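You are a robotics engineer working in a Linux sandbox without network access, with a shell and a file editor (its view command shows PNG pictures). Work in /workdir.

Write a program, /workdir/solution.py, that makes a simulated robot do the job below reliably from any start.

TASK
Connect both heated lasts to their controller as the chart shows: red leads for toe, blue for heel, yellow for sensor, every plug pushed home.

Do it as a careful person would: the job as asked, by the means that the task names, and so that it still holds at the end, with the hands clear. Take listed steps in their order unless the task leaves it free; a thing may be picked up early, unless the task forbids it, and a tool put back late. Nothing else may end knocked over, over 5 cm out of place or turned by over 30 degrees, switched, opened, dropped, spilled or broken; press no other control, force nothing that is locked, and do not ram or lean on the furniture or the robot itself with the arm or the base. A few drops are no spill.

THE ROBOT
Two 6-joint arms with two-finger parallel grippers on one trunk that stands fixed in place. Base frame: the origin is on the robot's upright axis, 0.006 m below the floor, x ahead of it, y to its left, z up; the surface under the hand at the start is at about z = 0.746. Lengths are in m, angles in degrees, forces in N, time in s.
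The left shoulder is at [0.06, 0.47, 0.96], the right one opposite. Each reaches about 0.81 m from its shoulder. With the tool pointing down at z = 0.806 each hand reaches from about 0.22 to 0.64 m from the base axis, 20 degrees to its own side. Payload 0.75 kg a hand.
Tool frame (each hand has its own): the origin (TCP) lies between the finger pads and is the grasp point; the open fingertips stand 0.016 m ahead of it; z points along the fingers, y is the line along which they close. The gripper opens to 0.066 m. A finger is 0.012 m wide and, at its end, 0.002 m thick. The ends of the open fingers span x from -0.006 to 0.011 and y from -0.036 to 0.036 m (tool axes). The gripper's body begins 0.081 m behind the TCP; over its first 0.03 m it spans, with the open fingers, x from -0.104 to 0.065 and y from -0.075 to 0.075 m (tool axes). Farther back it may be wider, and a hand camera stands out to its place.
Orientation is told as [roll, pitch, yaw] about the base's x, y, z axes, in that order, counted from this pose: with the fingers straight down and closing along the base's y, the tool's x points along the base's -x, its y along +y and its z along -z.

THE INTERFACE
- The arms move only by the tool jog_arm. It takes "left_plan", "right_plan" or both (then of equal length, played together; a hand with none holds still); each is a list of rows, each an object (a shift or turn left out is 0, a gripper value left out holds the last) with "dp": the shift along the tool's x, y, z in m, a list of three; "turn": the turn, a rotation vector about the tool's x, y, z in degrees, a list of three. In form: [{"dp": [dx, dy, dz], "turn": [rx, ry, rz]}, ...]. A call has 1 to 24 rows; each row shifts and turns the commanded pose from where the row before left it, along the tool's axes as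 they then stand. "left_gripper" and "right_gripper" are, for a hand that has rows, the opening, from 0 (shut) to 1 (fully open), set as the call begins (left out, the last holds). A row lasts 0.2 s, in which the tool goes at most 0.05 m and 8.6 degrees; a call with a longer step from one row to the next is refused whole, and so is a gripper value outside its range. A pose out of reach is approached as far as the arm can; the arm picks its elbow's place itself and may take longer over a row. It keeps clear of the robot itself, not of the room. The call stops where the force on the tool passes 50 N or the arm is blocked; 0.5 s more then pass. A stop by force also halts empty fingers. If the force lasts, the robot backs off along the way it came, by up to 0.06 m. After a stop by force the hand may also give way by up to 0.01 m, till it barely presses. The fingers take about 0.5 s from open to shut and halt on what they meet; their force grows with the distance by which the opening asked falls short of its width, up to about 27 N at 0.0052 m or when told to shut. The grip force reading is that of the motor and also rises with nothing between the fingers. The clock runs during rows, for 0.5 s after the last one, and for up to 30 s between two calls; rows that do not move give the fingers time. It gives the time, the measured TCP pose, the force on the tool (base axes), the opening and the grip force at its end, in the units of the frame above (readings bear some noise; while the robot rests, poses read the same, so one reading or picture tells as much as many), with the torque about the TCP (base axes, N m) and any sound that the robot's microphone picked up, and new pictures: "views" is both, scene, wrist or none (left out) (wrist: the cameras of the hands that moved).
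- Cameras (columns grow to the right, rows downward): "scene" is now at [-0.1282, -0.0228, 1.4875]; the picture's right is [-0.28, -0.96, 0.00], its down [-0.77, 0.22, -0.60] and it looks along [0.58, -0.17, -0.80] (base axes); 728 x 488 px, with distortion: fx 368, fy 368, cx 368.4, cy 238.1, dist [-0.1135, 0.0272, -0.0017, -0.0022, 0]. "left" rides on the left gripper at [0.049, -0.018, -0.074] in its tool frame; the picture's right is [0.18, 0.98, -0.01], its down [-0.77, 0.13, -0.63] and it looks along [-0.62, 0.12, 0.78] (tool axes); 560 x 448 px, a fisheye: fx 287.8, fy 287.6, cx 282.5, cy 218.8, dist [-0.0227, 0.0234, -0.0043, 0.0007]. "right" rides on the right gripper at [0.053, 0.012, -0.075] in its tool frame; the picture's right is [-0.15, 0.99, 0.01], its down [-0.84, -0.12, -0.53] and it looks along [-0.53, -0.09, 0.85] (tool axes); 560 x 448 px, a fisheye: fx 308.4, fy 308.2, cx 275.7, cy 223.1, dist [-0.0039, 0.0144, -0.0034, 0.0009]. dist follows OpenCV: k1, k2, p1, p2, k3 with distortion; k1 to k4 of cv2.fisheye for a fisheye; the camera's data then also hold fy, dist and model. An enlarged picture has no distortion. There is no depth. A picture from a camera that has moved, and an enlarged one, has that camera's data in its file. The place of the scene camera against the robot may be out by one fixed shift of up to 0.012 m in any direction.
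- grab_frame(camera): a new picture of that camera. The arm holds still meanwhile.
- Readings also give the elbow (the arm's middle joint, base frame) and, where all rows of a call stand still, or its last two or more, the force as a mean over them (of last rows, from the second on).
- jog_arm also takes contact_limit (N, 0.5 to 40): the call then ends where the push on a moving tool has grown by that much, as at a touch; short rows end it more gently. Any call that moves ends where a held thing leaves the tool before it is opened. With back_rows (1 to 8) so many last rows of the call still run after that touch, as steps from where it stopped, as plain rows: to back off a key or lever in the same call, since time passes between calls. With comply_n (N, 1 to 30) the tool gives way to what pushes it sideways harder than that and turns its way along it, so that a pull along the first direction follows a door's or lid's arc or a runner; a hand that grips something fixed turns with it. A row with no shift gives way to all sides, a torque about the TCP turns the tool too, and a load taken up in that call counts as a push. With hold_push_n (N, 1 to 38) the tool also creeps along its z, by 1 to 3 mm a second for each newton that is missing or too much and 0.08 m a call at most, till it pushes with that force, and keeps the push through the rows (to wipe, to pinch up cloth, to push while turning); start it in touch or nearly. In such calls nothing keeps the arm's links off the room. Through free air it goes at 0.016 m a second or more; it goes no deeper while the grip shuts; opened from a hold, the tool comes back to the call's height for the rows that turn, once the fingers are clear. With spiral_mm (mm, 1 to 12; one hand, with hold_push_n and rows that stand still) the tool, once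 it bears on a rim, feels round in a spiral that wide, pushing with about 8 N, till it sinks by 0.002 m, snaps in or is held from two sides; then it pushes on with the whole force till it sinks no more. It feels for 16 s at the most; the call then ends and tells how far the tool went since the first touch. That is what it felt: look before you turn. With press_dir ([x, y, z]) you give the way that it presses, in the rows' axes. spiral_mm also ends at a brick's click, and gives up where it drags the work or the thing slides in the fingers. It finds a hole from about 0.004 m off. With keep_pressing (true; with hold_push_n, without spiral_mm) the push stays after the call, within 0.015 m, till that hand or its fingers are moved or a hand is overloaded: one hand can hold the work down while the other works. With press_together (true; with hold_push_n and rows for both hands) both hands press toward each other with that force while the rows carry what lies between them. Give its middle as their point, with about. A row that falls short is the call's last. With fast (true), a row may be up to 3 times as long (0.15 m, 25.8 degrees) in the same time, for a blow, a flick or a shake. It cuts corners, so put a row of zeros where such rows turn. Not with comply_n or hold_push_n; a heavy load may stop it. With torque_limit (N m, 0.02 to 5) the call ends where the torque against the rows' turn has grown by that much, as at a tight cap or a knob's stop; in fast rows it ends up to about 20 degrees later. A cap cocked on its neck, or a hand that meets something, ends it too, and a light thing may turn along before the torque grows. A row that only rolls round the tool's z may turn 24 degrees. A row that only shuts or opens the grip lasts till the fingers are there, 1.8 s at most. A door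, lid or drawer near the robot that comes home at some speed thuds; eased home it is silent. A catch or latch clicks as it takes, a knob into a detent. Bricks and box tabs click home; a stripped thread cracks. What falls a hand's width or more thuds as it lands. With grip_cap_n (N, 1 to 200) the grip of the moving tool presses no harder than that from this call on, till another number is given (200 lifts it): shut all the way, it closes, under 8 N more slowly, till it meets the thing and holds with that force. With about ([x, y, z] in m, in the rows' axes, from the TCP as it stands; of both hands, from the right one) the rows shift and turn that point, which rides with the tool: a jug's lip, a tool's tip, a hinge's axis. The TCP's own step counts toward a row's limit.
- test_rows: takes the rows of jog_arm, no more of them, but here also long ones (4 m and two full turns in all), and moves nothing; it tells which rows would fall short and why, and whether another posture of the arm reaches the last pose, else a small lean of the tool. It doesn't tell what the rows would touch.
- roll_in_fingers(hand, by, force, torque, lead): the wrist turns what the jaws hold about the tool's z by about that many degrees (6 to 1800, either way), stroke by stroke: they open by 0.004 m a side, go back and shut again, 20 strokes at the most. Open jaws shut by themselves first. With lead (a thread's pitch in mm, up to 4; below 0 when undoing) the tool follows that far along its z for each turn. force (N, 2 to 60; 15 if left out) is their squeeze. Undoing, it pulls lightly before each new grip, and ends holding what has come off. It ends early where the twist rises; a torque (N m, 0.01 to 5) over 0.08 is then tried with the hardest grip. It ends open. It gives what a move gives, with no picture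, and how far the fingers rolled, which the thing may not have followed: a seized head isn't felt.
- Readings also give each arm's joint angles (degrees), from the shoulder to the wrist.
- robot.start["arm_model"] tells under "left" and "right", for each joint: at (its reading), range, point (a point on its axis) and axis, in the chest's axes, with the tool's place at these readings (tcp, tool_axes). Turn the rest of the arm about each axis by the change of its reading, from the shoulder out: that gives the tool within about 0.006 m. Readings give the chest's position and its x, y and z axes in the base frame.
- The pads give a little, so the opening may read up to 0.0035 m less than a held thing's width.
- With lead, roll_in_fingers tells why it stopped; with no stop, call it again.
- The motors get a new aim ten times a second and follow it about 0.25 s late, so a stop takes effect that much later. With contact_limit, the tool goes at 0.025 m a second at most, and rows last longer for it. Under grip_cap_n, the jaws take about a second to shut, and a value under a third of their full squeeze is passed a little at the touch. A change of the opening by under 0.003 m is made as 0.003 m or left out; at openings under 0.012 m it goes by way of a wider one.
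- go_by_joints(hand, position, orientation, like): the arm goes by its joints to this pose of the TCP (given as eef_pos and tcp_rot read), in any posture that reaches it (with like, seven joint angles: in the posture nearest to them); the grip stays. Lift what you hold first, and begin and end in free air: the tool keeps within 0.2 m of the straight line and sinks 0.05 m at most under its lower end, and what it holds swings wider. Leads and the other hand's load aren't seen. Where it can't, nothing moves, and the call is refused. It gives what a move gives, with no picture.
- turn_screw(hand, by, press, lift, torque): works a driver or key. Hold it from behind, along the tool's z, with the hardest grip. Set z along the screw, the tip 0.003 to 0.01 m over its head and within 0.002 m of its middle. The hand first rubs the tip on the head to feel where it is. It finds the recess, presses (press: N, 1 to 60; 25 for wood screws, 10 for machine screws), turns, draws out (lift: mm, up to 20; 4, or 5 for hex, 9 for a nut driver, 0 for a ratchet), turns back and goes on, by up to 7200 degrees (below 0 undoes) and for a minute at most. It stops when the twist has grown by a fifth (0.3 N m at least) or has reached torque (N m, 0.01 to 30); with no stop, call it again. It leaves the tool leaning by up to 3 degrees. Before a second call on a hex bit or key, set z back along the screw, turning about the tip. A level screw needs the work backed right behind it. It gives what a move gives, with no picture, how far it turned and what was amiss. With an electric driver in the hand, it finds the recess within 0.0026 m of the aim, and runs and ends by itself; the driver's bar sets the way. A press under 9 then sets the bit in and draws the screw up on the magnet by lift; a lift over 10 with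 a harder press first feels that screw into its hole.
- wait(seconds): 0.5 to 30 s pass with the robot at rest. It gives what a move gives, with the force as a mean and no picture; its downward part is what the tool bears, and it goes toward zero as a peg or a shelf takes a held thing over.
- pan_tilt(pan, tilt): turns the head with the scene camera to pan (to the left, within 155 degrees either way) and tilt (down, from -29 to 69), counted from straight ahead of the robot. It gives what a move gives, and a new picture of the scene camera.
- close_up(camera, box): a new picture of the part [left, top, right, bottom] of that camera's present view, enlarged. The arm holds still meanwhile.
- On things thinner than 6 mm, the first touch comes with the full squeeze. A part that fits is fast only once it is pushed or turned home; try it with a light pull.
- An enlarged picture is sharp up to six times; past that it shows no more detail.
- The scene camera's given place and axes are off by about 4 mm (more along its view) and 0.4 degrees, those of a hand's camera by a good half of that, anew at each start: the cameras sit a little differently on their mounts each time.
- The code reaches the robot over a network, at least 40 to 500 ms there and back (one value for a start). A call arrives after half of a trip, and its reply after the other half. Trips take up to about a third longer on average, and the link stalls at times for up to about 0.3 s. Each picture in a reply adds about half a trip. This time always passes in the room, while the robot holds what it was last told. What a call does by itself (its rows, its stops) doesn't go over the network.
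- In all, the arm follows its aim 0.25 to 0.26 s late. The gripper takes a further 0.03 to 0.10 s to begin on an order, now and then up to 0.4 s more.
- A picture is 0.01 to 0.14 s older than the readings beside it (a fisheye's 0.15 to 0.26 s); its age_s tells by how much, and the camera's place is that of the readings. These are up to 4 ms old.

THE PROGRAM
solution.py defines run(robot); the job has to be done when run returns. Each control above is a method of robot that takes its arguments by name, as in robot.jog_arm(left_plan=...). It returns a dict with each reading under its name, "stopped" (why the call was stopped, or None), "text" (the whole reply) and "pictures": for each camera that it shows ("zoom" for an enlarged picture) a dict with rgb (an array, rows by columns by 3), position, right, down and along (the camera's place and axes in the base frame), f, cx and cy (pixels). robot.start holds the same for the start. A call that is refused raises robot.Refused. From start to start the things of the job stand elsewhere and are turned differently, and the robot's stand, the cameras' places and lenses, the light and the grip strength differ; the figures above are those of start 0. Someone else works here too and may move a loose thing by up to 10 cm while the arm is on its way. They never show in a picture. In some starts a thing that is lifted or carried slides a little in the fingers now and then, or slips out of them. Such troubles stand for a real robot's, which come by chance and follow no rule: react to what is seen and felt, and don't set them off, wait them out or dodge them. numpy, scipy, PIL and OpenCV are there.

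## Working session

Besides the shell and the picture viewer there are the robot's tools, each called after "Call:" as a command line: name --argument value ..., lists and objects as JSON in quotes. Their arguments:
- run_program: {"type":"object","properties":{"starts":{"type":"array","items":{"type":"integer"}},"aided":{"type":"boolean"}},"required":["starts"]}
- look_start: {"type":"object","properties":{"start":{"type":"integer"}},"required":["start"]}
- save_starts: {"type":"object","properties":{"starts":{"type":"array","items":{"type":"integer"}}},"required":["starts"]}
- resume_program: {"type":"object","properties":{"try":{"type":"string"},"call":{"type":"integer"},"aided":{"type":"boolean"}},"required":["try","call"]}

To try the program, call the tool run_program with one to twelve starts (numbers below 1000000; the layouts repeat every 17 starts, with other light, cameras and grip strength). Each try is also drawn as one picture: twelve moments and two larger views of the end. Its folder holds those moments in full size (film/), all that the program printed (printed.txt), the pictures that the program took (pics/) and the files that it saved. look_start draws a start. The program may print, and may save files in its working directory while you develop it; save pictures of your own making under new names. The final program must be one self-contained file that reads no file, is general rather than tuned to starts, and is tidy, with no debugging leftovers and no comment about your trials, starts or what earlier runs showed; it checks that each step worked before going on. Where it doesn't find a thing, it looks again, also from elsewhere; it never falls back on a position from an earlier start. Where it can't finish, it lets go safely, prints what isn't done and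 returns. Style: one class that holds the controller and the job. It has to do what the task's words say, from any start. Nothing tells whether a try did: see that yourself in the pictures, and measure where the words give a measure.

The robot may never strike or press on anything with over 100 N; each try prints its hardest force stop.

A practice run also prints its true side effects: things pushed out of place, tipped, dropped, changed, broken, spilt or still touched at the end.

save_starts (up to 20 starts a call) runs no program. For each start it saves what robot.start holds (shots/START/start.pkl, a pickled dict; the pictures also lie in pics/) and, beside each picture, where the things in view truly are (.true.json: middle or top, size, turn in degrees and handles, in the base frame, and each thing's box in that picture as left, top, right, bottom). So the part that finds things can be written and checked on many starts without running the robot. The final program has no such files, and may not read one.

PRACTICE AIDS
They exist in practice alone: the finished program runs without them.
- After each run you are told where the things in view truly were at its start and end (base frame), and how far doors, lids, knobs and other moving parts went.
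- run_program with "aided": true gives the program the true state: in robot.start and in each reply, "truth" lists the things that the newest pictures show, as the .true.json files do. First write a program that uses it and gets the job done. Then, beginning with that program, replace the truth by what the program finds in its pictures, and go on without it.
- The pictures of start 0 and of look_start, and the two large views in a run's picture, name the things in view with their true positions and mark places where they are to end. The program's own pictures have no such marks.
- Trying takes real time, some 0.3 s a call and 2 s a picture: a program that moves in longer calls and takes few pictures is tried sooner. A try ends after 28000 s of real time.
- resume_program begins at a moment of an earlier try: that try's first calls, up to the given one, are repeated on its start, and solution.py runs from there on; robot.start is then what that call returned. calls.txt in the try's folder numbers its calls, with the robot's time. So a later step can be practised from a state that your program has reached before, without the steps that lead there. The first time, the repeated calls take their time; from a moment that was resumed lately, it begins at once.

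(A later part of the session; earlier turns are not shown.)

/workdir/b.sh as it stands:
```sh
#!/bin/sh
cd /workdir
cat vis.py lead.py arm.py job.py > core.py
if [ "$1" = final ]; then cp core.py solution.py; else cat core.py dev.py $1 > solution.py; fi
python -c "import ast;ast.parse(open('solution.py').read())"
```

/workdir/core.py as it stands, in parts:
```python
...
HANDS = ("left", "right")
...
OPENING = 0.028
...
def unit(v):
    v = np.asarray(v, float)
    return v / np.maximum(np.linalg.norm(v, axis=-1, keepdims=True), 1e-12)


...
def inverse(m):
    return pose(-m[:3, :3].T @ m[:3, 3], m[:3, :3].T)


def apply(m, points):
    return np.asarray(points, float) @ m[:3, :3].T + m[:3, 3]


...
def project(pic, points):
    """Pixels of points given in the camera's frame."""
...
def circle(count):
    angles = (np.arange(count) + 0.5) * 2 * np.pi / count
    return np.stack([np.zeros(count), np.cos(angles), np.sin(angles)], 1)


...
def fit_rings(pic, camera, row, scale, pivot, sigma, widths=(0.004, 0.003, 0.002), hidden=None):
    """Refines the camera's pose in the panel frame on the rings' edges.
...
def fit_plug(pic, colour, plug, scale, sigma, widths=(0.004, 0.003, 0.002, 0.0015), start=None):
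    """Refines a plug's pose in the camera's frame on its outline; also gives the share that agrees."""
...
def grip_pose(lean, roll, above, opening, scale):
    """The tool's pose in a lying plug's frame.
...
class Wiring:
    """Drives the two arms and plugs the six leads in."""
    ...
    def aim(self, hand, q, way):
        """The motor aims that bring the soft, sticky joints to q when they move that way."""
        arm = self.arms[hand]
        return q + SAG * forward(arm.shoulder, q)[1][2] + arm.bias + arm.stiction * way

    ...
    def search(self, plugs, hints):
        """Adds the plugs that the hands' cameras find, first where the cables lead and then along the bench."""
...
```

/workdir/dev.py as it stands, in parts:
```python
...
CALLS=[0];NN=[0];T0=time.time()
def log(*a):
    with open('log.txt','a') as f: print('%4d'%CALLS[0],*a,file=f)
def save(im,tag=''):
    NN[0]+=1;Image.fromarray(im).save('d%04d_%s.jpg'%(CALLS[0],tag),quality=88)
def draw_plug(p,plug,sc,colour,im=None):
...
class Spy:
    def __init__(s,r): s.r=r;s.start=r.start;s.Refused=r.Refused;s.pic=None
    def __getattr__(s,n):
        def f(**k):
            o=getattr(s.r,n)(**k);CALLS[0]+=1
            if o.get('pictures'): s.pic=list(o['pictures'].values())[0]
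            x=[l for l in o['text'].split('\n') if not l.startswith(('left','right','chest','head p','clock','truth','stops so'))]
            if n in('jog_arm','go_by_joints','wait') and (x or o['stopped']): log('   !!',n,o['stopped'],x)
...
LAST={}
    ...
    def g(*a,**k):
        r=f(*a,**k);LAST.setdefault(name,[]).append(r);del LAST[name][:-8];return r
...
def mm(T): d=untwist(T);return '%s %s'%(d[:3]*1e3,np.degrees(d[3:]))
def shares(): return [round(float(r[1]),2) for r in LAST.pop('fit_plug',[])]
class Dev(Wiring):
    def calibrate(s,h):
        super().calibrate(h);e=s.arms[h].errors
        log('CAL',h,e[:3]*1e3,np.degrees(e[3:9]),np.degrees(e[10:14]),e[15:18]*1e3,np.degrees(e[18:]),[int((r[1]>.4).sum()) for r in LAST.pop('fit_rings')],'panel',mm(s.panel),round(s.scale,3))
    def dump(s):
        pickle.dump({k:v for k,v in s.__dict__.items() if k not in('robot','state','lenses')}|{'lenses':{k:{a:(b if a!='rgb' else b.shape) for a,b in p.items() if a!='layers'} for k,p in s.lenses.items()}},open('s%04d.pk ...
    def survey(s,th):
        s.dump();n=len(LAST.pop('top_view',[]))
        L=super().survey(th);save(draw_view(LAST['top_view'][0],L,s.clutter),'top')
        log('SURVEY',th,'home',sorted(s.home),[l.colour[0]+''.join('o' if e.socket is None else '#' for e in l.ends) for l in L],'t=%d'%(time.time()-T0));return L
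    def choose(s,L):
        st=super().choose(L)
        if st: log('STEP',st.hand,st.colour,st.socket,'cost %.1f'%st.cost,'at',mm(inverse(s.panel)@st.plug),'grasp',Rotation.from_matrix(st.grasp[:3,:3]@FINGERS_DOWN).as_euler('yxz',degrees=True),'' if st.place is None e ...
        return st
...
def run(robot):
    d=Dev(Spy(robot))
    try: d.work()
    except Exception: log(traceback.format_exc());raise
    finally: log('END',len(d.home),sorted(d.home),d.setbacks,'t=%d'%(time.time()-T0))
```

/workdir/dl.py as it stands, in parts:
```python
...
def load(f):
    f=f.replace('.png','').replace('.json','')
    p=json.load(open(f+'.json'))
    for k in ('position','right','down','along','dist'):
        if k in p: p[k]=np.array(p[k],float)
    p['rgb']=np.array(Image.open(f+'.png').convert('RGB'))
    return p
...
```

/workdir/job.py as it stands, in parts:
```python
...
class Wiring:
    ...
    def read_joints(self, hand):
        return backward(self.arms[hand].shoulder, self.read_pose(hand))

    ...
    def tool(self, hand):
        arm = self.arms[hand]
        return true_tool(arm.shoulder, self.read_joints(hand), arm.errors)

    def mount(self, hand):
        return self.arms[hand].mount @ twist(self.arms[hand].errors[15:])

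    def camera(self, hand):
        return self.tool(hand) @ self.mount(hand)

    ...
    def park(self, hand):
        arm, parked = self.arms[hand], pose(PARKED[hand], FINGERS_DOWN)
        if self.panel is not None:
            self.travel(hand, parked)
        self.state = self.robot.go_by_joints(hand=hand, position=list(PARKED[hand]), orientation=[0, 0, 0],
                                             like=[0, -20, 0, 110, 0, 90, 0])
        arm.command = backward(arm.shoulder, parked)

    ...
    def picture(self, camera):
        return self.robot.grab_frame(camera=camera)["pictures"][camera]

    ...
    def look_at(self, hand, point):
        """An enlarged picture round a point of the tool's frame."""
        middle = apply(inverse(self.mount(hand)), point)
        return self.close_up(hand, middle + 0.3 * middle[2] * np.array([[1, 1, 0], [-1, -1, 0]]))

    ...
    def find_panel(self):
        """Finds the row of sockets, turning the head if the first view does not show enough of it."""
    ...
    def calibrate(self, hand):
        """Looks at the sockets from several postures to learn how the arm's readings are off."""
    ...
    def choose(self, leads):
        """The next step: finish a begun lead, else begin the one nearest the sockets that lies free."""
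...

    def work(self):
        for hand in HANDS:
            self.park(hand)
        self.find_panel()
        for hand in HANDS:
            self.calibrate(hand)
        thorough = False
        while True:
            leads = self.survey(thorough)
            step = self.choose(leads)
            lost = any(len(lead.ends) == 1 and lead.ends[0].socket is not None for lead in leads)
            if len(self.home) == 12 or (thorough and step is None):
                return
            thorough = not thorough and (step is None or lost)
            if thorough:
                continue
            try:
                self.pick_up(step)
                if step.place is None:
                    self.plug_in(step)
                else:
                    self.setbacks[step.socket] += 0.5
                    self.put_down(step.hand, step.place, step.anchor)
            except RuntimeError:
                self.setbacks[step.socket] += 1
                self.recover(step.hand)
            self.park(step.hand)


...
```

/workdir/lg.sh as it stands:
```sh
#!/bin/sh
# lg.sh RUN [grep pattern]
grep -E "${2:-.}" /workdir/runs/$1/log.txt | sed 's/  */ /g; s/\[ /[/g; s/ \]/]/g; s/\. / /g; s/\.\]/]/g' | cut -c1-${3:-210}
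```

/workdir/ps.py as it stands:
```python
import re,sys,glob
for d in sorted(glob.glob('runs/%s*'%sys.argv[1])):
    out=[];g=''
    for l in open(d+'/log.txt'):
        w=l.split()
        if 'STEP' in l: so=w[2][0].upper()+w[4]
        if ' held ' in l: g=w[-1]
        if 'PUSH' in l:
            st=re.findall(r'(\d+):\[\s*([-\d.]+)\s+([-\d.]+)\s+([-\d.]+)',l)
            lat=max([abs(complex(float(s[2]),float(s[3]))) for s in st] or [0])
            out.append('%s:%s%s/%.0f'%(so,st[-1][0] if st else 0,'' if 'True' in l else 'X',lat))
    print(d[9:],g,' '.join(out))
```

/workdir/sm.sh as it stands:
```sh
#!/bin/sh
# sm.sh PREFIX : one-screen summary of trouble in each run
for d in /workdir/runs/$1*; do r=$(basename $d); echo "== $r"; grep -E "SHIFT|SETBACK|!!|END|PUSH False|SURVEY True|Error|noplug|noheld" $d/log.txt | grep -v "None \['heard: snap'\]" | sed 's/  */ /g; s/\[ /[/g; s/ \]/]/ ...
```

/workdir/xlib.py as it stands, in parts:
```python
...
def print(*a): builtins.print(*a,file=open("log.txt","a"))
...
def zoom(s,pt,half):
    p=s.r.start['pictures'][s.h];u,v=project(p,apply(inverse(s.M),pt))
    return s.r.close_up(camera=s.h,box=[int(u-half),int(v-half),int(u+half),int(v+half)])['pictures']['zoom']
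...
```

```bash
cd /workdir && python - <<'E'
s=open('job.py').read()
s=s.replace('''    def work(self):
        for hand in HANDS:
            self.park(hand)
        self.find_panel()
        for hand in HANDS:
            self.calibrate(hand)
        thorough = False
''','''    def prepare(self):
        for hand in HANDS:
            self.park(hand)
        self.find_panel()
        for hand in HANDS:
            self.calibrate(hand)

    def work(self):
        self.prepare()
        thorough = False
''')
open('job.py','w').write(s)
s=open('dev.py').read()
s=s.replace('''class Dev(Wiring):
''','''RESUME=None;STEPS=[99]
class Done(BaseException): pass
class Dev(Wiring):
    def prepare(s):
        if not RESUME: return super().prepare()
        d=pickle.load(open('/workdir/runs/%s/s%04d.pkl'%RESUME,'rb'));CALLS[0]=RESUME[1]
        for p in d['lenses'].values(): p['rgb']=np.zeros(p['rgb'],np.uint8)
        for h in HANDS: s.arms[h].__dict__.update(d['arms'][h].__dict__)
        del d['arms'],d['reach_costs'];s.__dict__.update(d)
''')
s=s.replace('''        st=super().choose(L)
''','''        STEPS[0]-=1
        if STEPS[0]<0: raise Done
        st=super().choose(L)
''')
s=s.replace('''    except Exception: log(traceback.format_exc());raise
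''','''    except Done: pass
    except Exception: log(traceback.format_exc());print('CRASH')
''')
open('dev.py','w').write(s)
E
ls runs/016_start3/*.pkl | tail -9; ls runs/016_start0/*.pkl
cat > res.py <<'E'
RESUME=('016_start3',399);STEPS=[1]
_p=Dev.push
def push(s,h,f,pt):
    def show(tag):
        pic=s.picture(h);C=inverse(s.panel)@s.camera(h)
        C2,sh=fit_rings(pic,C,s.row,s.scale,[0,C[1,3],0],[.004,.004,.004,.03,.03,.03])
        z=s.look_at(h,s.arms[h].held[:3,3]);b=inverse(s.mount(h))@s.arms[h].held
        P,k=fit_plug(z,'blue',b,s.scale,[0.002, 0.002, 0.002, 0.04, 0.06, 0.06])
        save(draw_plug(z,b,s.scale,'blue'),'push')
        log('   X',tag,'enc',mm(inverse(s.panel)@s.tool(h)@s.arms[h].held),'rings',mm(C2@b),(sh>.25).sum(),'slip %.2f'%k,mm(inverse(b)@P),s.state[h+'_force'],s.state[h+'_wrist_torque'],s.state[h+'_opening'],'lag',np.degrees(s.arms[h].command-s.read_joints(h)))
    if not LAST['tr']: show(0)
    try: _p(s,h,f,pt)
    finally: show(round(np.linalg.norm(f)))
Dev.push=push
E
./b.sh res.py
```

```text
runs/016_start3/s0351.pkl
runs/016_start3/s0399.pkl
runs/016_start3/s0437.pkl
runs/016_start3/s0451.pkl
runs/016_start3/s0464.pkl
runs/016_start3/s0477.pkl
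runs/016_start3/s0490.pkl
runs/016_start3/s0503.pkl
runs/016_start3/s0506.pkl
runs/016_start0/s0036.pkl
runs/016_start0/s0066.pkl
runs/016_start0/s0084.pkl
runs/016_start0/s0114.pkl
runs/016_start0/s0143.pkl
runs/016_start0/s0160.pkl
```

Call:
resume_program --try "016_start3" --call 399 --aided true

```text
start 3: the program crashed; ended at 746 s after 0 calls; force stops 0; side effects: none; picture: runs/017_start3/film.png
truly, at the start (base frame, m): red lead middle [0.357, 0.099, 0.749]; red plug middle [0.403, 0.253, 0.752], turned -178.0 degrees; red plug middle [0.332, -0.067, 0.752], turned 3.0 degrees; blue lead middle [0.213, 0.14, 0.748]; blue plug middle [0.206, 0.311, 0.752], turned -94.0 degrees; blue plug middle [0.257, -0.025, 0.752], turned -120.0 degrees; yellow lead middle [0.38, 0.171, 0.749]; yellow plug middle [0.298, 0.325, 0.752], turned -153.0 degrees; yellow plug middle [0.395, 0.004, 0.752], turned -31.0 degrees; red lead middle [0.479, -0.358, 0.748]; red plug middle [0.477, -0.187, 0.752], turned -102.0 degrees; red plug middle [0.532, -0.517, 0.752], turned -96.0 degrees; blue lead middle [0.403, -0.254, 0.748]; blue plug middle [0.434, -0.098, 0.752], turned -88.0 degrees; blue plug middle [0.468, -0.406, 0.752], turned -82.0 degrees; yellow lead middle [0.383, -0.347, 0.748]
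truly, at the end (base frame, m): red lead middle [0.36, 0.146, 0.77]; red plug middle [0.42, 0.254, 0.786], turned 70.0 degrees; red plug middle [0.45, 0.06, 0.787], turned -119.0 degrees; blue lead middle [0.317, 0.08, 0.76]; blue plug middle [0.229, 0.221, 0.752], turned 41.0 degrees; blue plug middle [0.456, 0.014, 0.787], turned -20.0 degrees; yellow lead middle [0.371, 0.061, 0.768]; yellow plug middle [0.435, 0.165, 0.787], turned 80.0 degrees; yellow plug middle [0.464, -0.03, 0.787], turned 126.0 degrees; red lead middle [0.405, -0.177, 0.772]; red plug middle [0.469, -0.074, 0.787], turned -31.0 degrees; red plug middle [0.497, -0.269, 0.786], turned -84.0 degrees; blue lead middle [0.411, -0.228, 0.77]; blue plug middle [0.476, -0.119, 0.787], turned -34.0 degrees; blue plug middle [0.504, -0.313, 0.787], turned 103.0 degrees; yellow lead middle [0.418, -0.268, 0.771]
Traceback (most recent call last):
  File "solution.py", line 1421, in run
    d=Dev(Spy(robot))
  File "solution.py", line 706, in __init__
    mount=inverse(self.read_pose(hand)) @ camera_pose(self.lenses[hand]),
                                                      ~~~~~~~~~~~^^^^^^
KeyError: 'left'
```

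```bash
cd /workdir && python - <<'E'
s=open('dev.py').read()
s=s.replace('''    def prepare(s):
        if not RESUME: return super().prepare()
''','''    def __init__(s,r):
        if not RESUME: return super().__init__(r)
        super().__init__(SimpleNamespace(start=pickle.load(open('/workdir/shots/0/start.pkl','rb'))));s.robot,s.state=r,r.start
    def prepare(s):
        if not RESUME: return super().prepare()
''')
open('dev.py','w').write(s)
E
ls shots/0; ./b.sh res.py
```

```text
pics
start.pkl
```

Call:
resume_program --try "016_start3" --call 399 --aided true

```text
start 3: the program ran to its end; ended at 911 s after 152 calls; force stops 0; side effects: none; picture: runs/018_start3/film.png
truly, at the start (base frame, m): red lead middle [0.357, 0.099, 0.749]; red plug middle [0.403, 0.253, 0.752], turned -178.0 degrees; red plug middle [0.332, -0.067, 0.752], turned 3.0 degrees; blue lead middle [0.213, 0.14, 0.748]; blue plug middle [0.206, 0.311, 0.752], turned -94.0 degrees; blue plug middle [0.257, -0.025, 0.752], turned -120.0 degrees; yellow lead middle [0.38, 0.171, 0.749]; yellow plug middle [0.298, 0.325, 0.752], turned -153.0 degrees; yellow plug middle [0.395, 0.004, 0.752], turned -31.0 degrees; red lead middle [0.479, -0.358, 0.748]; red plug middle [0.477, -0.187, 0.752], turned -102.0 degrees; red plug middle [0.532, -0.517, 0.752], turned -96.0 degrees; blue lead middle [0.403, -0.254, 0.748]; blue plug middle [0.434, -0.098, 0.752], turned -88.0 degrees; blue plug middle [0.468, -0.406, 0.752], turned -82.0 degrees; yellow lead middle [0.383, -0.347, 0.748]
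truly, at the end (base frame, m): red lead middle [0.36, 0.144, 0.769]; red plug middle [0.42, 0.254, 0.786], turned 65.0 degrees; red plug middle [0.45, 0.06, 0.787], turned -120.0 degrees; blue lead middle [0.328, 0.069, 0.759]; blue plug middle [0.336, 0.202, 0.752], turned -57.0 degrees; blue plug middle [0.456, 0.015, 0.786], turned -164.0 degrees; yellow lead middle [0.371, 0.061, 0.768]; yellow plug middle [0.435, 0.165, 0.787], turned 81.0 degrees; yellow plug middle [0.464, -0.03, 0.787], turned 127.0 degrees; red lead middle [0.405, -0.177, 0.772]; red plug middle [0.469, -0.074, 0.787], turned -31.0 degrees; red plug middle [0.497, -0.269, 0.786], turned -84.0 degrees; blue lead middle [0.411, -0.228, 0.77]; blue plug middle [0.476, -0.119, 0.787], turned -34.0 degrees; blue plug middle [0.504, -0.313, 0.787], turned 103.0 degrees; yellow lead middle [0.418, -0.268, 0.771]
```

```bash
cd /workdir; ./lg.sh 018_start3 . 260 | sed -E 's/(mv \[[^]]*\] \[[^]]*\]).*/\1/'| cut -c1-250
```

```text
 402 SURVEY False home [0, 2, 3, 4, 5, 6, 7, 8, 9, 10, 11] ['r##', 'r##', 'b##', 'b#o', 'y##', 'y##'] t=2
 402 STEP left blue 1 cost 2.6 at [-209.4 303.6 -32.3] [0 0 111.7] grasp [-40 10 0] 
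 404 mv [-1.1 1.4 -2] [-5.0, 7.5, 3.3]
 405 plug [0.94] [0.8 -1.6 -1.1] [-0.8 0.7 -0.7]
 406 mv [-1.9 2.6 -1] [0.1, 0.8, 2.5]
 407 plug [0.89] [0.8 0.3 -0.5] [-0.5 -0.3 -0.2]
 408 mv [-0.3 2.2 2.8] [-4.4, 7.8, 8.7]
 409 mv [-0.3 2.1 2.8] [1.8, 1.0, 10.8]
 411 mv [-0.8 -1.8 -0.7] [-1.7, 0.4, -5.5]
 412 held [0.56, 0.71] [1.8 1.5 2.4] [1.6 -1.5 4.8] 0.0137 22.1
 414 mv [0 -2.6 0.5] [-4.3, 4.6, 4.1]
 415 held [0.69] [-0.4 -0.1 0.2] [-0.1 0.2 0.8] 0.0134 21.9
 415 ring 0.55 [0.2 1.4 0.8] plug [-53.4 -4.1 -0.1] [-0.5 0.5 0.7]
 416 mv [-0 -1.5 1.3] [-6.1, 5.6, 2.8]
 417 held [0.68] [-0.1 0 0.1] [-0.1 0.2 0.1] 0.0134 21.8
 417 ring 0.34 [0 -0.2 0.6] plug [-34.8 -1.4 0.7] [-0.8 0.8 0.3]
 418 mv [-1.1 -1 -0.5] [-4.7, 5.0, 3.7]
 419 mv [-0.5 0.1 -1.5] [-4.3, 3.5, 2.7]
 420 mv [0.7 -1.8 2.9] [-1.3, 1.8, -2.9]
 421 mv [0.1 0.5 -0.6] [-4.7, 5.0, 4.8]
 422 mv [-1.9 -0.9 -1.2] [-8.6, 7.1, 3.9]
 424 X 0 enc [-20.2 264.2 0.1] [-0.1 0.2 0.2] rings [-21.1 263.7 -0.5] [-0.2 1.2 -0.2] 1 slip 0.71 [-0.1 -0 -0] [-0.6 -0 -0.2] [-8.6, 7.1, 3.9] [0.04, -0.1, 0.07] 0.0134 lag [0.4 -0.4 -0.9 0.4 0.2 0.2]
 427 X 6 enc [-20.1 264 -0.1] [-0 0.2 0] rings [-21.9 263.2 -0.8] [0.2 0.2 1] 1 slip 0.70 [0 0 -0] [-0.4 -0.1 0] [-16.6, 6.5, 4.9] [-0.12, 0.11, -0.1] 0.0134 lag [2 -0.4 -1.5 0.3 1 0.4]
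 430 X 11 enc [-20.1 264 -0.1] [0.5 0.1 0.1] rings [-21.6 263.5 -1.2] [0.6 -0.8 0.1] 1 slip 0.66 [-0.2 0 0] [0 -0.1 0.1] [-20.2, 4.1, 4.6] [-0.24, 0.41, -0.2] 0.0134 lag [3.4 -0.6 -1.6 1.3 1.4 -0.2]
 433 X 15 enc [-19.9 264.2 -0.3] [1.2 -0.3 -0.1] rings [-23 262.9 -0.8] [2.1 -0.6 1.8] 1 slip 0.65 [-0 0.1 -0] [-1.8 -0.1 -0.1] [-23.7, 3.8, 6.6] [-0.26, 0.51, -0.23] 0.0132 lag [4.4 -0.8 -1.9 1.1 1.9 0.1]
 436 X 19 enc [-20.1 264.5 -0.6] [2.2 -0.8 -0.2] rings [-21 264.5 -1.2] [2 -0.6 -1.3] 0 slip 0.64 [0.2 0.3 -0.1] [-0.2 -0.3 -0.3] [-29.9, 4.7, 2.1] [-0.34, 0.48, -0.42] 0.0132 lag [5.5 -1 -2 1.8 2.2 -0.3]
 439 X 23 enc [-19.4 265.5 -0.2] [3.4 -1.3 -0.3] rings [-21.1 264.9 -1.2] [3.2 -1.2 -1.2] 1 slip 0.57 [0.3 0.6 -0.1] [-0.1 -0.2 -1.6] [-31.6, 2.5, 0.1] [-0.39, 0.59, -0.51] 0.0132 lag [6.4 -1 -2.3 1.9 2.7 -0.4]
 440 !! jog_arm stopped in row 4 (left hand): the arm was blocked; the commanded pose is now the measured one ['stopped in row 4 (left hand): the arm was blocked; the commanded pose is now the measured one']
 442 X 27 enc [-19.7 266.1 -0.2] [4.5 -2 -0.6] rings [-19.6 265.9 -1.8] [4.4 -2.9 -2.5] 0 slip 0.64 [-0.2 0.5 0] [-0.1 0.1 -1.8] [0.5, -0.7, 0.6] [0.03, 0.01, 0.0] 0.0132 lag [0 0 0 0 0 0]
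 443 PUSH False [-1.3 0.4 -0.6] [1.9 -0.5 -1.3] 6:[2 -0.8 -1.5] 11:[2 -0.7 -1.4] 15:[2.2 -0.5 -1.5] 19:[2.1 -0.3 -1.6] 23:[2.7 0.7 -1.1] 27:[2.4 1.1 -0.8] end [2.6 0 0.6]
 444 mv [3.6 -3.4 8.4] [5.3, -7.0, -5.9]
 445 mv [4 -4.9 9] [5.1, -6.9, -5.9]
 446 held [0.57, 0.64, 0.53, 0.46, 0.55, 0.55, 0.45, 0.45] [-0.2 0.5 -0.1] [-0 0.3 -1.3] 0.0132 21.6
 446 ring 0.23 [0.2 0.1 -0.2] plug [-47.3 -5.3 9.3] [-1.2 -0.4 -1.4]
 447 mv [3.6 -3.7 6.8] [-5.6, 5.9, 2.6]
 448 held [0.56, 0.49, 0.53, 0.55, 0.44, 0.4] [-0.4 0 -0.3] [0.1 2 -0.1] 0.0132 22.5
 448 ring 0.14 [0 0 0] plug [-31.7 -4.4 6.5] [-1.1 1.6 0]
 449 mv [2.1 -2.3 3.6] [1.1, -1.7, 2.9]
 450 mv [2 -1.4 2.8] [0.7, -3.3, 3.7]
 451 mv [1 -0.8 2.4] [-2.5, 3.6, 1.5]
 452 mv [0.7 0.3 1.2] [-5.5, 5.2, 2.6]
 453 mv [-2.2 -1.2 -0.7] [-8.4, 5.7, 4.1]
 455 X 0 enc [-20.3 264 0.4] [-0.2 0 0] rings [-21.6 262.9 -0.8] [0 -0.7 0.4] 1 slip 0.56 [0.3 0 0.4] [0.8 -2.3 0.1] [-8.4, 5.7, 4.1] [-0.04, -0.08, 0.21] 0.0132 lag [0.5 0.4 -0.7 -0.4 0.3 0.9]
 458 X 6 enc [-20.2 263.7 0.3] [-0 0.1 0.2] rings [-21 263.1 -0.9] [-0.1 -0.4 -0.3] 1 slip 0.53 [-0.2 -0 0.6] [-0.1 -2.3 0.3] [-19.5, 8.4, 6.6] [-0.18, 0.12, -0.07] 0.0132 lag [2 0.3 -1 0.8 1.1 0.1]
 461 X 11 enc [-19.9 263.5 0] [0.1 -0.1 0.6] rings [-21.5 262.4 -0.8] [0.4 -0.6 1.4] 1 slip 0.62 [1.1 0.1 0.2] [0.2 -2.8 0.2] [-21.6, 2.0, 7.5] [-0.15, 0.35, 0.0] 0.0132 lag [3.4 0 -1.2 0.8 1.6 0.7]
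 464 X 15 enc [-19.9 263.5 0] [0.8 -0.4 0.6] rings [-21.6 262.6 -0.8] [0.9 -0.6 0.7] 1 slip 0.58 [1 0 0.2] [-1.2 -2.6 -0.1] [-28.1, 6.5, 4.6] [-0.29, 0.35, -0.28] 0.0132 lag [4.4 -0.1 -1.5 1.1 2.1 0.1]
 467 X 19 enc [-20 263.6 -0.1] [1.6 -0.6 0.3] rings [-21.9 262.3 -1] [1.9 -1.4 1.6] 1 slip 0.62 [-0.2 -0.1 0.5] [-1.5 -2.1 0.2] [-27.7, 3.2, 0.5] [-0.39, 0.54, -0.42] 0.0132 lag [5.3 -0.1 -1.8 1.5 3 -0.2]
 470 X 23 enc [-19.9 263.7 -0.1] [2.7 -1.1 0.1] rings [-21.2 262.8 -1.1] [2.8 -1.4 0.6] 1 slip 0.52 [-0.1 -0.2 0.5] [-0.5 -2.2 -0.1] [-33.8, 4.6, 0.8] [-0.39, 0.57, -0.46] 0.0132 lag [6.4 -0.3 -1.8 1.8 3.2 -0.3]
 471 !! jog_arm stopped in row 4 (left hand): the arm was blocked; the commanded pose is now the measured one ['stopped in row 4 (left hand): the arm was blocked; the commanded pose is now the measured one']
 473 X 27 enc [-20.2 264 -0.4] [4 -1.7 -0.2] rings [-22.3 262.6 -1.1] [4.2 -1.9 0.8] 1 slip 0.57 [0.6 -0.1 0.2] [0.1 -2 -0.5] [1.8, -0.5, -1.3] [0.09, -0.04, 0.09] 0.0132 lag [0 0 0 0 0 0]
 474 PUSH False [-0.7 0.2 1.3] [1.7 -0.8 -0.7] 6:[1.8 -1.1 -0.8] 11:[2.1 -1.1 -1.1] 15:[2.1 -1.1 -0.9] 19:[2 -1.1 -0.9] 23:[2.1 -1.1 -0.8] 27:[1.8 -0.9 -0.9] end [0.8 -0.5 -1.4]
 475 mv [1.2 -1.2 5.8] [5.2, -6.1, -5.8]
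 476 mv [2 -0.5 5.9] [4.6, -6.4, -5.7]
 477 held [0.52, 0.57, 0.6, 0.58, 0.62, 0.5, 0.44, 0.37] [-0 -0.1 0.4] [0.3 -2.1 0] 0.0132 21.9
 477 ring 0.25 [0.1 0.3 0.1] plug [-48.4 -1.2 6.3] [-0.1 -2.6 0]
 478 mv [0.4 0.2 0.6] [-6.6, 6.3, 2.6]
 479 held [0.61, 0.61, 0.49, 0.52, 0.42, 0.51] [0.2 0.1 -0] [-0.3 -0.4 0] 0.0132 22.0
 479 ring 0.28 [0 -0.4 -0.1] plug [-33.6 0.6 0.6] [-0.3 -0.4 0.2]
 480 mv [-0.1 0.4 0.1] [-5.9, 5.1, 2.5]
 481 mv [-0.4 -0.2 0.6] [-6.1, 6.2, 2.5]
 482 mv [-2 -0.4 0.1] [-9.1, 7.0, 4.2]
 484 X 0 enc [-19.9 264.6 1.3] [-0.2 0.1 0.1] rings [-22.1 263.2 0.5] [0.2 0.3 1.8] 0 slip 0.55 [0.6 0.1 -0.2] [0.1 -0.2 0.1] [-9.1, 7.0, 4.2] [0.03, -0.08, 0.14] 0.0132 lag [0.4 0.6 -0.8 -0.3 0.2 0.9]
 487 X 6 enc [-19.9 264.2 1.1] [-0.1 0.3 -0.1] rings [-21.9 263.3 0.3] [-0 0.5 0.8] 1 slip 0.57 [1 0.1 -0.3] [-0.3 -0.3 -0.1] [-14.0, 4.6, 3.8] [-0.08, 0.21, -0.05] 0.0132 lag [2 0.4 -1.2 0.4 1.2 0.4]
 490 X 11 enc [-19.9 264.1 1.2] [0.4 0.4 -0.2] rings [-22 263.1 0] [0.8 -0.4 1] 1 slip 0.59 [-0.2 -0 0.1] [-0.3 0.1 0.1] [-16.8, 0.7, 4.6] [0.09, 0.21, 0.06] 0.0132 lag [3.2 0.3 -1.3 1.4 1.7 -0.3]
 493 X 15 enc [-19.9 264.2 1.2] [0.7 0.5 -0.5] rings [-20.9 263.7 -0.1] [1 -0.4 -0.3] 1 slip 0.57 [-0.3 -0.1 0.1] [0.1 0.2 0] [-24.5, 4.1, 1.5] [-0.26, 0.33, -0.27] 0.0132 lag [4.2 0.2 -1.8 1 2.4 0.2]
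 496 X 19 enc [-19.8 264.4 1.2] [1.5 0.4 -1] rings [-21.8 263.9 1] [1.6 2.1 -0.9] 1 slip 0.58 [0.2 -0.1 -0.1] [-1.4 0.2 -0.2] [-26.0, 2.0, -1.3] [-0.4, 0.47, -0.4] 0.0132 lag [5.2 0.1 -2 1.2 2.8 -0]
 499 X 23 enc [-19.7 264.6 1.2] [2.5 0.3 -1.7] rings [-19.5 264.8 -0.3] [2.3 -0.6 -3.1] 0 slip 0.57 [-0.4 -0.1 0.2] [-0.3 0.2 -0.1] [-29.6, 2.1, -1.1] [-0.41, 0.59, -0.49] 0.0132 lag [6.2 -0.1 -2.2 1.6 3.3 -0.3]
 502 X 27 enc [-19.6 264.8 1.1] [3.5 -0.1 -2] rings [-20.3 264.6 0.2] [3.4 0.2 -2.3] 0 slip 0.62 [0.2 -0 -0] [-0.7 -0 -0.2] [-35.4, 0.9, 2.2] [-0.46, 0.79, -0.37] 0.0132 lag [7.3 -0.3 -2.3 1.9 3.4 0.2]
 503 !! jog_arm stopped in row 3 (left hand): the arm was blocked; the commanded pose is now the measured one ['stopped in row 3 (left hand): the arm was blocked; the commanded pose is now the measured one']
 505 X 31 enc [-20 265 1.1] [3.8 -0.3 -2.1] rings [-20.9 264.5 0.1] [3.8 -0 -2.7] 1 slip 0.56 [0.3 0 -0.1] [-0.3 0.1 -0.4] [-0.3, -1.8, 0.8] [0.11, 0.04, 0.04] 0.0132 lag [0 0 0 0 0 0]
 506 PUSH False [-3.9 -0.1 0.7] [2 -0.1 0] 6:[2 -0.5 -0.2] 11:[2 -0.6 -0.2] 15:[2 -0.7 -0.2] 19:[2.1 -0.7 -0.2] 23:[2.2 -0.8 -0.1] 27:[2.3 -0.7 -0.1] 31:[1.9 -0.5 -0] end [0.6 0.6 -1.2]
 507 mv [1.4 -2.5 4.5] [6.1, -5.4, -5.1]
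 508 mv [0.5 -0.6 3.2] [5.2, -6.5, -5.4]
 509 held [0.57, 0.58, 0.57, 0.62, 0.56, 0.6, 0.61, 0.64] [-0.1 -0.1 -0] [-0.8 0.2 -0.1] 0.0132 22.3
 509 ring 0.31 [0 -0 -0.1] plug [-50 -0.7 3.3] [-0.9 0.2 -0.1]
 510 mv [-0.2 1.5 -2] [-5.3, 5.6, 4.5]
 511 held [0.55, 0.58, 0.58, 0.59, 0.42, 0.55] [1.8 0.3 -0.5] [0.2 -0.5 -0.3] 0.0132 22.5
 511 ring 0.27 [0 -0.2 0.2] plug [-32.6 2 -2.7] [-0 -0.3 0.3]
 512 mv [0.8 -1.4 3.5] [-2.1, 0.9, -5.5]
 513 mv [-1.2 0.2 -1.3] [-3.3, 4.7, 3.2]
 514 mv [0.6 -0.2 2.4] [-1.1, 1.4, -6.2]
 515 mv [0.7 -1.7 0.7] [-2.0, 2.6, 3.6]
 516 mv [-0.6 0.5 -1.3] [-6.8, 5.3, 5.6]
 518 X 0 enc [-18.4 265.1 -0.1] [0.2 0.3 0] rings [-19.6 264.2 -1] [0.1 0 0.5] 1 slip 0.56 [-1.1 -0.1 0.3] [0.6 0.4 0.3] [-6.8, 5.3, 5.6] [0.01, -0.02, 0.18] 0.0132 lag [0.1 0.4 -0.6 0 0.5 0.3]
 521 X 6 enc [-18.3 264.7 -0.4] [0.6 0.4 -0.2] rings [-20.3 263.6 -1] [1.2 -0.1 0.9] 1 slip 0.55 [-1 -0.2 0.3] [0.5 0.4 -0] [-16.2, 5.2, 7.3] [-0.1, 0.16, -0.05] 0.0132 lag [2 0.5 -1.1 0.7 1 0.1]
 524 X 11 enc [-18.3 264.7 -0.4] [1.2 0.4 -0.3] rings [-19.7 264 -1.3] [1.5 -0.3 0.1] 1 slip 0.61 [-1.3 -0.2 0.4] [-0.8 0.4 0.2] [-20.9, 5.0, 7.6] [-0.18, 0.28, -0.12] 0.0132 lag [3.3 0.3 -1.4 0.9 1.4 0.3]
 527 X 15 enc [-18.4 264.6 -0.3] [1.7 0.2 -0.4] rings [-20 263.9 -1.1] [2 -0.1 0.4] 1 slip 0.53 [-0.3 -0.2 0] [-1.2 0.3 -0.3] [-25.6, 4.0, 4.2] [-0.34, 0.32, -0.16] 0.0132 lag [4.3 0.3 -1.8 0.8 2.1 0.9]
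 530 X 19 enc [-18.4 264.6 -0.4] [2.4 0 -0.5] rings [-19.5 264.1 -1.2] [2.5 -0.1 -0.4] 1 slip 0.60 [-1.1 -0.3 0.3] [-0.8 0.3 0.1] [-29.3, 3.9, 3.9] [-0.35, 0.45, -0.14] 0.0132 lag [5.3 0 -1.8 1.5 2.4 0.5]
 533 X 23 enc [-18.3 264.7 -0.4] [3.5 -0.2 -0.7] rings [-19.4 264 -1.2] [3.6 -0.4 -0.1] 1 slip 0.61 [-1.4 -0.3 0.4] [-1.2 0.3 0.2] [-31.8, 2.8, 1.5] [-0.37, 0.49, -0.46] 0.0132 lag [6.4 -0.1 -2 1.9 2.7 0.2]
 536 X 27 enc [-18.3 264.8 -0.5] [4.6 -0.5 -1.1] rings [-19.7 264.3 -1] [4.9 -0.4 -1.1] 1 slip 0.56 [-0.6 -0.2 0.1] [-0.4 0.1 -0.2] [-36.2, 1.5, 0.9] [-0.47, 0.64, -0.46] 0.0132 lag [7.3 -0.2 -2.3 2 3.2 0.2]
 537 !! jog_arm stopped in row 3 (left hand): the arm was blocked; the commanded pose is now the measured one ['stopped in row 3 (left hand): the arm was blocked; the commanded pose is now the measured one']
 539 X 31 enc [-18.4 263.2 -0.3] [4.8 -0.7 -1.3] rings [-18.8 264.5 -1.3] [5 -0.4 -1.9] 1 slip 0.55 [-0.9 -0.3 -0] [-0.1 1.4 -0.6] [1.3, -4.2, -0.8] [0.12, 0.03, 0.04] 0.0132 lag [0 0 0 0 0 0]
 540 PUSH False [-1.1 -2 0.7] [3.5 0.6 -1.5] 6:[3.6 0.2 -1.8] 11:[3.6 0.1 -1.8] 15:[3.5 -0 -1.6] 19:[3.5 -0.1 -1.7] 23:[3.6 -0 -1.5] 27:[3.6 -0.1 -1.5] 31:[3.5 -1.8 -1.3] end [3.4 -1.7 -1.2]
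 541 mv [0 2.2 1.7] [5.9, -6.3, -5.5]
 542 mv [-0.2 1 1.2] [5.5, -5.8, -4.1]
 542 SETBACK the pin did not go in
 543 mv [1 0.3 0.1] [-0.7, 2.4, 2.7]
 544 mv [3 1.3 0.4] [-2.6, 1.6, 5.9]
 546 mv [0.3 1.3 0.6] [4.5, -5.5, -6.2]
 547 mv [0.3 -0.6 0.6] [5.9, 0.4, 3.8]
 551 SURVEY False home [0, 2, 3, 4, 5, 6, 7, 8, 9, 10, 11] ['r##', 'r##', 'b##', 'b#o', 'y##', 'y##'] t=272
 551 END 11 [0, 2, 3, 4, 5, 6, 7, 8, 9, 10, 11] [0 1 0 0 0.5 0 0 0 0 0 0.5 0] t=272
```

```bash
cd /workdir && r=runs/018_start3; python - <<'E'
from PIL import Image
import glob
fs=['runs/018_start3/d0412_held.jpg','runs/018_start3/d0424_push.jpg',sorted(glob.glob('runs/016_start3/d*_held.jpg'))[0]]
W=Image.new('RGB',(1500,620))
for i,f in enumerate(fs):
    W.paste(Image.open(f).crop((160,130,410,440)).resize((500,620),Image.LANCZOS),(500*i,0))
W.save('v/m.png');print(fs)
E
ls runs/018_start3/pics | head -12; ls runs/018_start3/film
```

```text
['runs/018_start3/d0412_held.jpg', 'runs/018_start3/d0424_push.jpg', 'runs/016_start3/d0048_held.jpg']
450_zoom.json
450_zoom.png
451_zoom.json
451_zoom.png
452_zoom.json
452_zoom.png
455_zoom.json
455_zoom.png
457_zoom.json
457_zoom.png
462_zoom.json
462_zoom.png
00_745s.png
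01_745s.png
02_786s.png
03_786s.png
04_786s.png
05_829s.png
06_829s.png
07_874s.png
08_874s.png
09_874s.png
10_911s.png
11_911s.png
```

View /workdir/v/m.png

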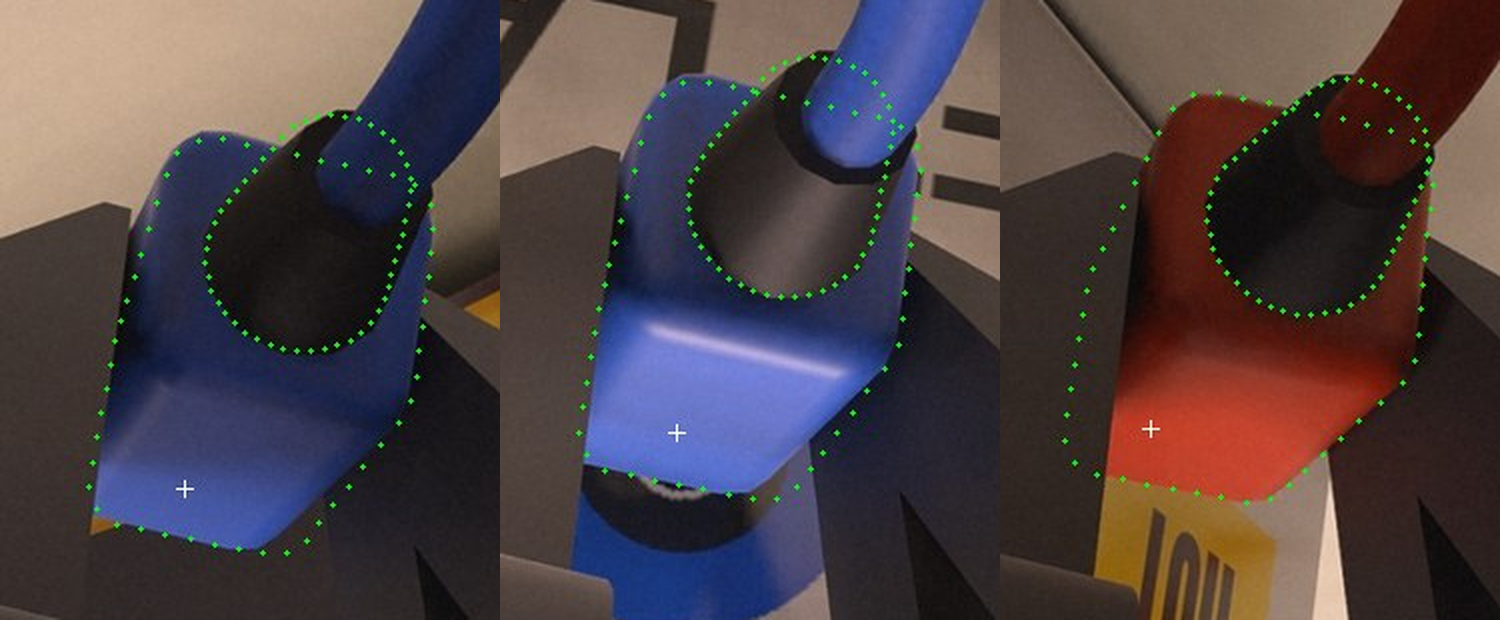

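```bash
cd /workdir
cat > an13.py <<'E'
from core import *
import pickle,json,glob,sys
from PIL import Image
def load(f):
    p=json.load(open(f[:-3]+'json'));p['rgb']=np.array(Image.open(f).convert('RGB'));return p
if __name__=='__main__':
    print(json.load(open('runs/018_start3/pics/462_zoom.json')))
    print(len(glob.glob('runs/016_start3/pics/*zoom.png')), sorted(glob.glob('runs/016_start3/pics/*zoom.png'))[:12])
    print(open('runs/016_start3/calls.txt').read().split('\n')[36:56])
E
python an13.py
```

```text
{'position': [0.306, 0.1497, 0.8224], 'right': [-0.757, -0.6529, 0.0256], 'down': [-0.1694, 0.2339, 0.9574], 'along': [-0.6311, 0.7204, -0.2877], 'f': 915.6, 'cx': 238.7, 'cy': 361.6, 'age_s': 0.252}
146 ['runs/016_start3/pics/004_zoom.png', 'runs/016_start3/pics/005_zoom.png', 'runs/016_start3/pics/006_zoom.png', 'runs/016_start3/pics/045_zoom.png', 'runs/016_start3/pics/046_zoom.png', 'runs/016_start3/pics/047_zoom.png', 'runs/016_start3/pics/051_zoom.png', 'runs/016_start3/pics/054_zoom.png', 'runs/016_start3/pics/060_zoom.png', 'runs/016_start3/pics/063_zoom.png', 'runs/016_start3/pics/065_zoom.png', 'runs/016_start3/pics/085_zoom.png']
['37 71.4 s close_up', '38 71.5 s close_up', '39 77.0 s jog_arm', '40 80.8 s jog_arm', '41 80.9 s close_up', '42 83.4 s jog_arm', '43 83.5 s close_up', '44 85.8 s jog_arm', '45 87.9 s jog_arm', '46 89.5 s jog_arm', '47 92.1 s jog_arm', '48 92.2 s close_up', '49 96.7 s jog_arm', '50 96.8 s close_up', '51 99.0 s jog_arm', '52 99.1 s close_up', '53 101.2 s jog_arm', '54 103.3 s jog_arm', '55 105.3 s jog_arm', '56 107.3 s jog_arm']
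```

```bash
cd /workdir && df -h . | tail -1; du -sh runs; cat > hs.py <<'E'
from core import *
import pickle,json,glob,sys,re
from PIL import Image
def load(f):
    p=json.load(open(f[:-3]+'json'));p['rgb']=np.array(Image.open(f).convert('RGB'));return p
def zooms(d):
    calls=[int(l.split()[0]) for l in open(d+'/calls.txt') if 'close_up' in l]
    fs=sorted(glob.glob(d+'/pics/*zoom.png'),key=lambda f:int(f.split('/')[-1].split('_')[0]))
    return dict(zip(calls,fs))
def state(d,call=None):
    fs=sorted(glob.glob(d+'/s0*.pkl'));f=fs[0] if call is None else [f for f in fs if int(f[-8:-4])<=call][-1]
    s=pickle.load(open(f,'rb'));w=Wiring(SimpleNamespace(start=pickle.load(open('shots/0/start.pkl','rb'))))
    for p in s['lenses'].values(): p['rgb']=np.zeros(p['rgb'],np.uint8)
    for h in HANDS: w.arms[h].__dict__.update(s['arms'][h].__dict__)
    del s['arms'],s['reach_costs'];w.__dict__.update(s);return w
def helds(d):
    Z=zooms(d);w=state(d)
    for l in open(d+'/log.txt'):
        t=l.split()
        if 'STEP' in l: h,c,so=t[2],t[3],int(t[4]);g=[float(x) for x in re.search(r'grasp \[(.*?)\]',l).group(1).split()];sh='SHIFT' in l;n=0
        if len(t)>1 and t[1]=='held' and not sh:
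            G=grip_pose(np.radians(-g[0]),0,0.0015+0.0002*abs(g[1]),OPENING,w.scale)
            yield SimpleNamespace(w=w,h=h,c=c,so=so,held=inverse(G),f=Z[int(t[0])],call=int(t[0]),n=n,op=float(t[-2]));n+=1
E
cat > an13.py <<'E'
from hs import *
ims=[]
for d in ['016_start3','016_start0','016_start4']:
  for h in HANDS:
    r=[r for r in helds('runs/'+d) if r.h==h and r.n==1][0];p=load(r.f);im=p['rgb'].copy()
    im=(255*(im/255.)**.6).astype(np.uint8)
    for sg in (-1,1):
        y=sg*.007*r.w.scale
        P=np.r_[np.linspace([.003,y,.016],[.028,y,-.05],34),np.linspace([.003,y,.016],[.003,y+sg*.002,.016],3),np.linspace([.003,y+sg*.002,.016],[.028,y+sg*.023,-.05],34)]
        for x in project(p,apply(inverse(r.w.mount(h)),P)): cv2.circle(im,tuple(int(v) for v in np.round(x)),1,(0,255,0),-1)
    ims.append(im[60:,50:500])
Image.fromarray(np.vstack([np.hstack(ims[::2]),np.hstack(ims[1::2])])).save('v/m.png')
E
python an13.py
```

```text
/dev/vda        252G  2.3G   79G   3% /
855M	runs
```

View /workdir/v/m.png

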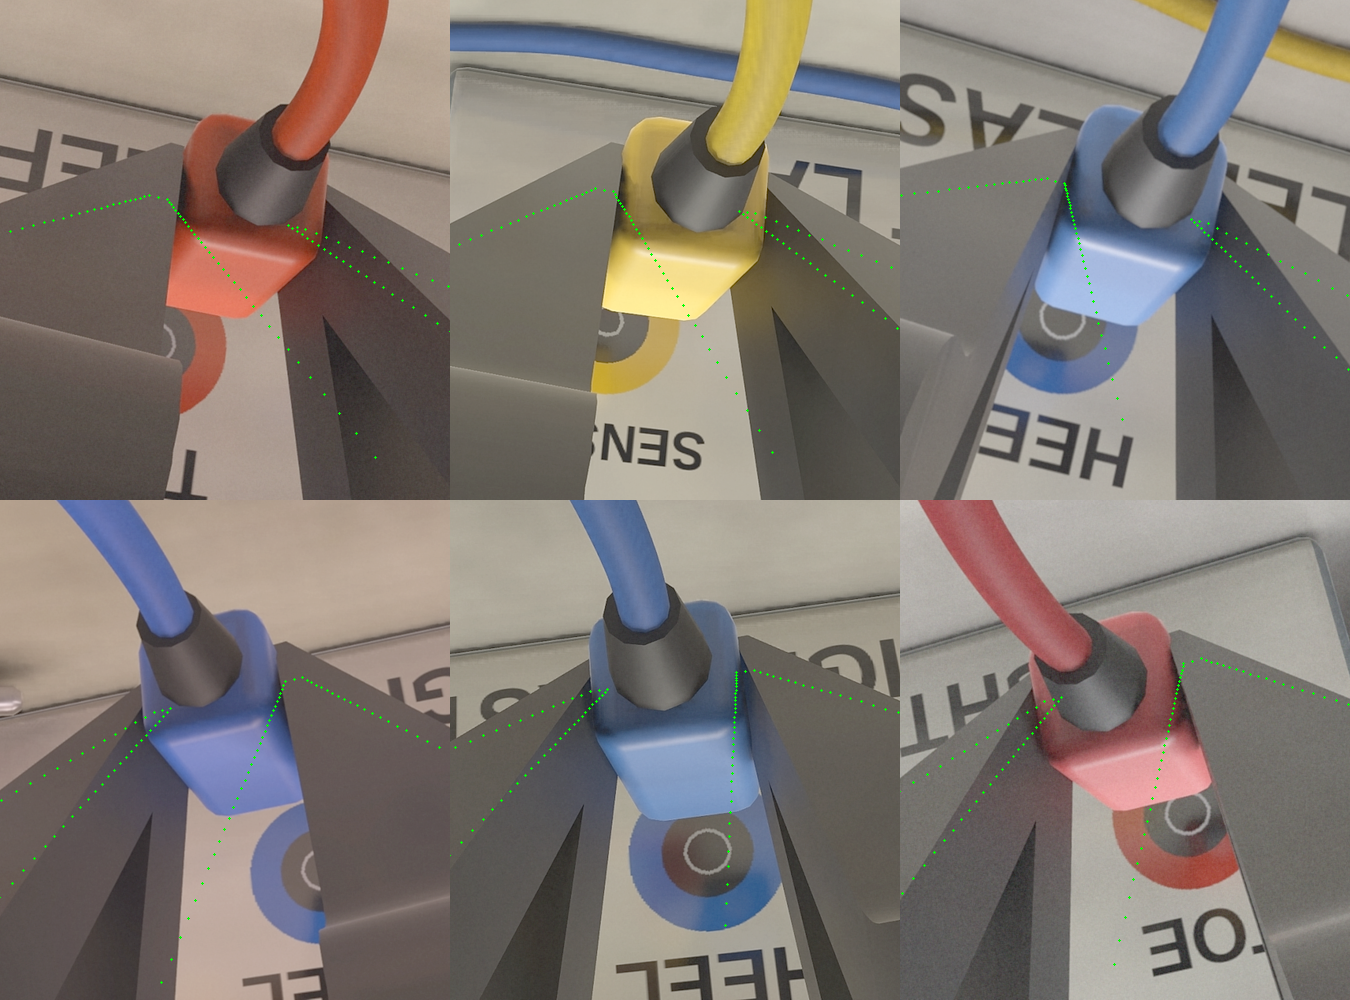

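```bash
cd /workdir && cat > an13.py <<'E'
from hs import *
np.set_printoptions(precision=1,suppress=True)
from scipy.optimize import least_squares
obs=[((183,146),(167,305),(326,172)),((277,145),(303,300),(143,175)),((173,147),(153,307),(319,172)),((291,138),(313,285),(140,163)),((176,131),(134,300),(324,165)),((271,133),(312,280),(130,170))]
D=[]
for d in ['016_start3','016_start0','016_start4']:
  for h in HANDS:
    r=[r for r in helds('runs/'+d) if r.h==h and r.n==1][0];D.append((r,load(r.f)));print(r.w.mount(h)[:3,3]*1e3,r.op,r.w.scale)
def res(x):
    o=[]
    for (r,p),ob in zip(D,obs):
        M=r.w.mount(r.h);sg=np.sign(M[1,3]);ob=np.array(ob)+[50,60];hw=.007*r.w.scale
        px=lambda q,s:project(p,apply(inverse(M),[q[0],s*(hw+q[1]),q[2]]))
        a=px(x[:3],sg);b=px([x[3],x[4],-.01],sg)
        t=unit(b-a)
        o+=[*(a-ob[0]),*(.3*(px(x[:3],-sg)-ob[2])),(ob[1]-a)@[t[1],-t[0]]*sg]
    return np.array(o)
f=least_squares(res,[.006,0,.016,.01,.002]);print(f.x*1e3);print(f.fun.reshape(6,-1))
E
python an13.py
```

```text
[ 46.8 -18.8 -72.4] 0.0132 0.9791377258739433
[ 55.8  19.3 -74.6] 0.0132 0.9791377258739433
[ 50.5 -18.2 -74.1] 0.0139 1.0396448701061354
[ 51.8   9.5 -75.1] 0.0139 1.0396448701061354
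[ 48.1 -13.2 -73.9] 0.0141 1.040753721043926
[ 54.   15.7 -74.5] 0.0141 1.040753721043926
[11.1  0.7  9.9  5.2  1.6]
[[-2.6  8.2  0.2  4.4 -6.6]
 [-4.4  0.1 -2.4  0.9  4.5]
 [-0.7  1.4  1.5  0.3  3.4]
 [-4.9 -8.4 -2.7 -3.9  0.6]
 [-1.2  6.2  1.2  4.8 -3.1]
 [ 1.6 -8.9 -1.3 -1.2  1.6]]
```

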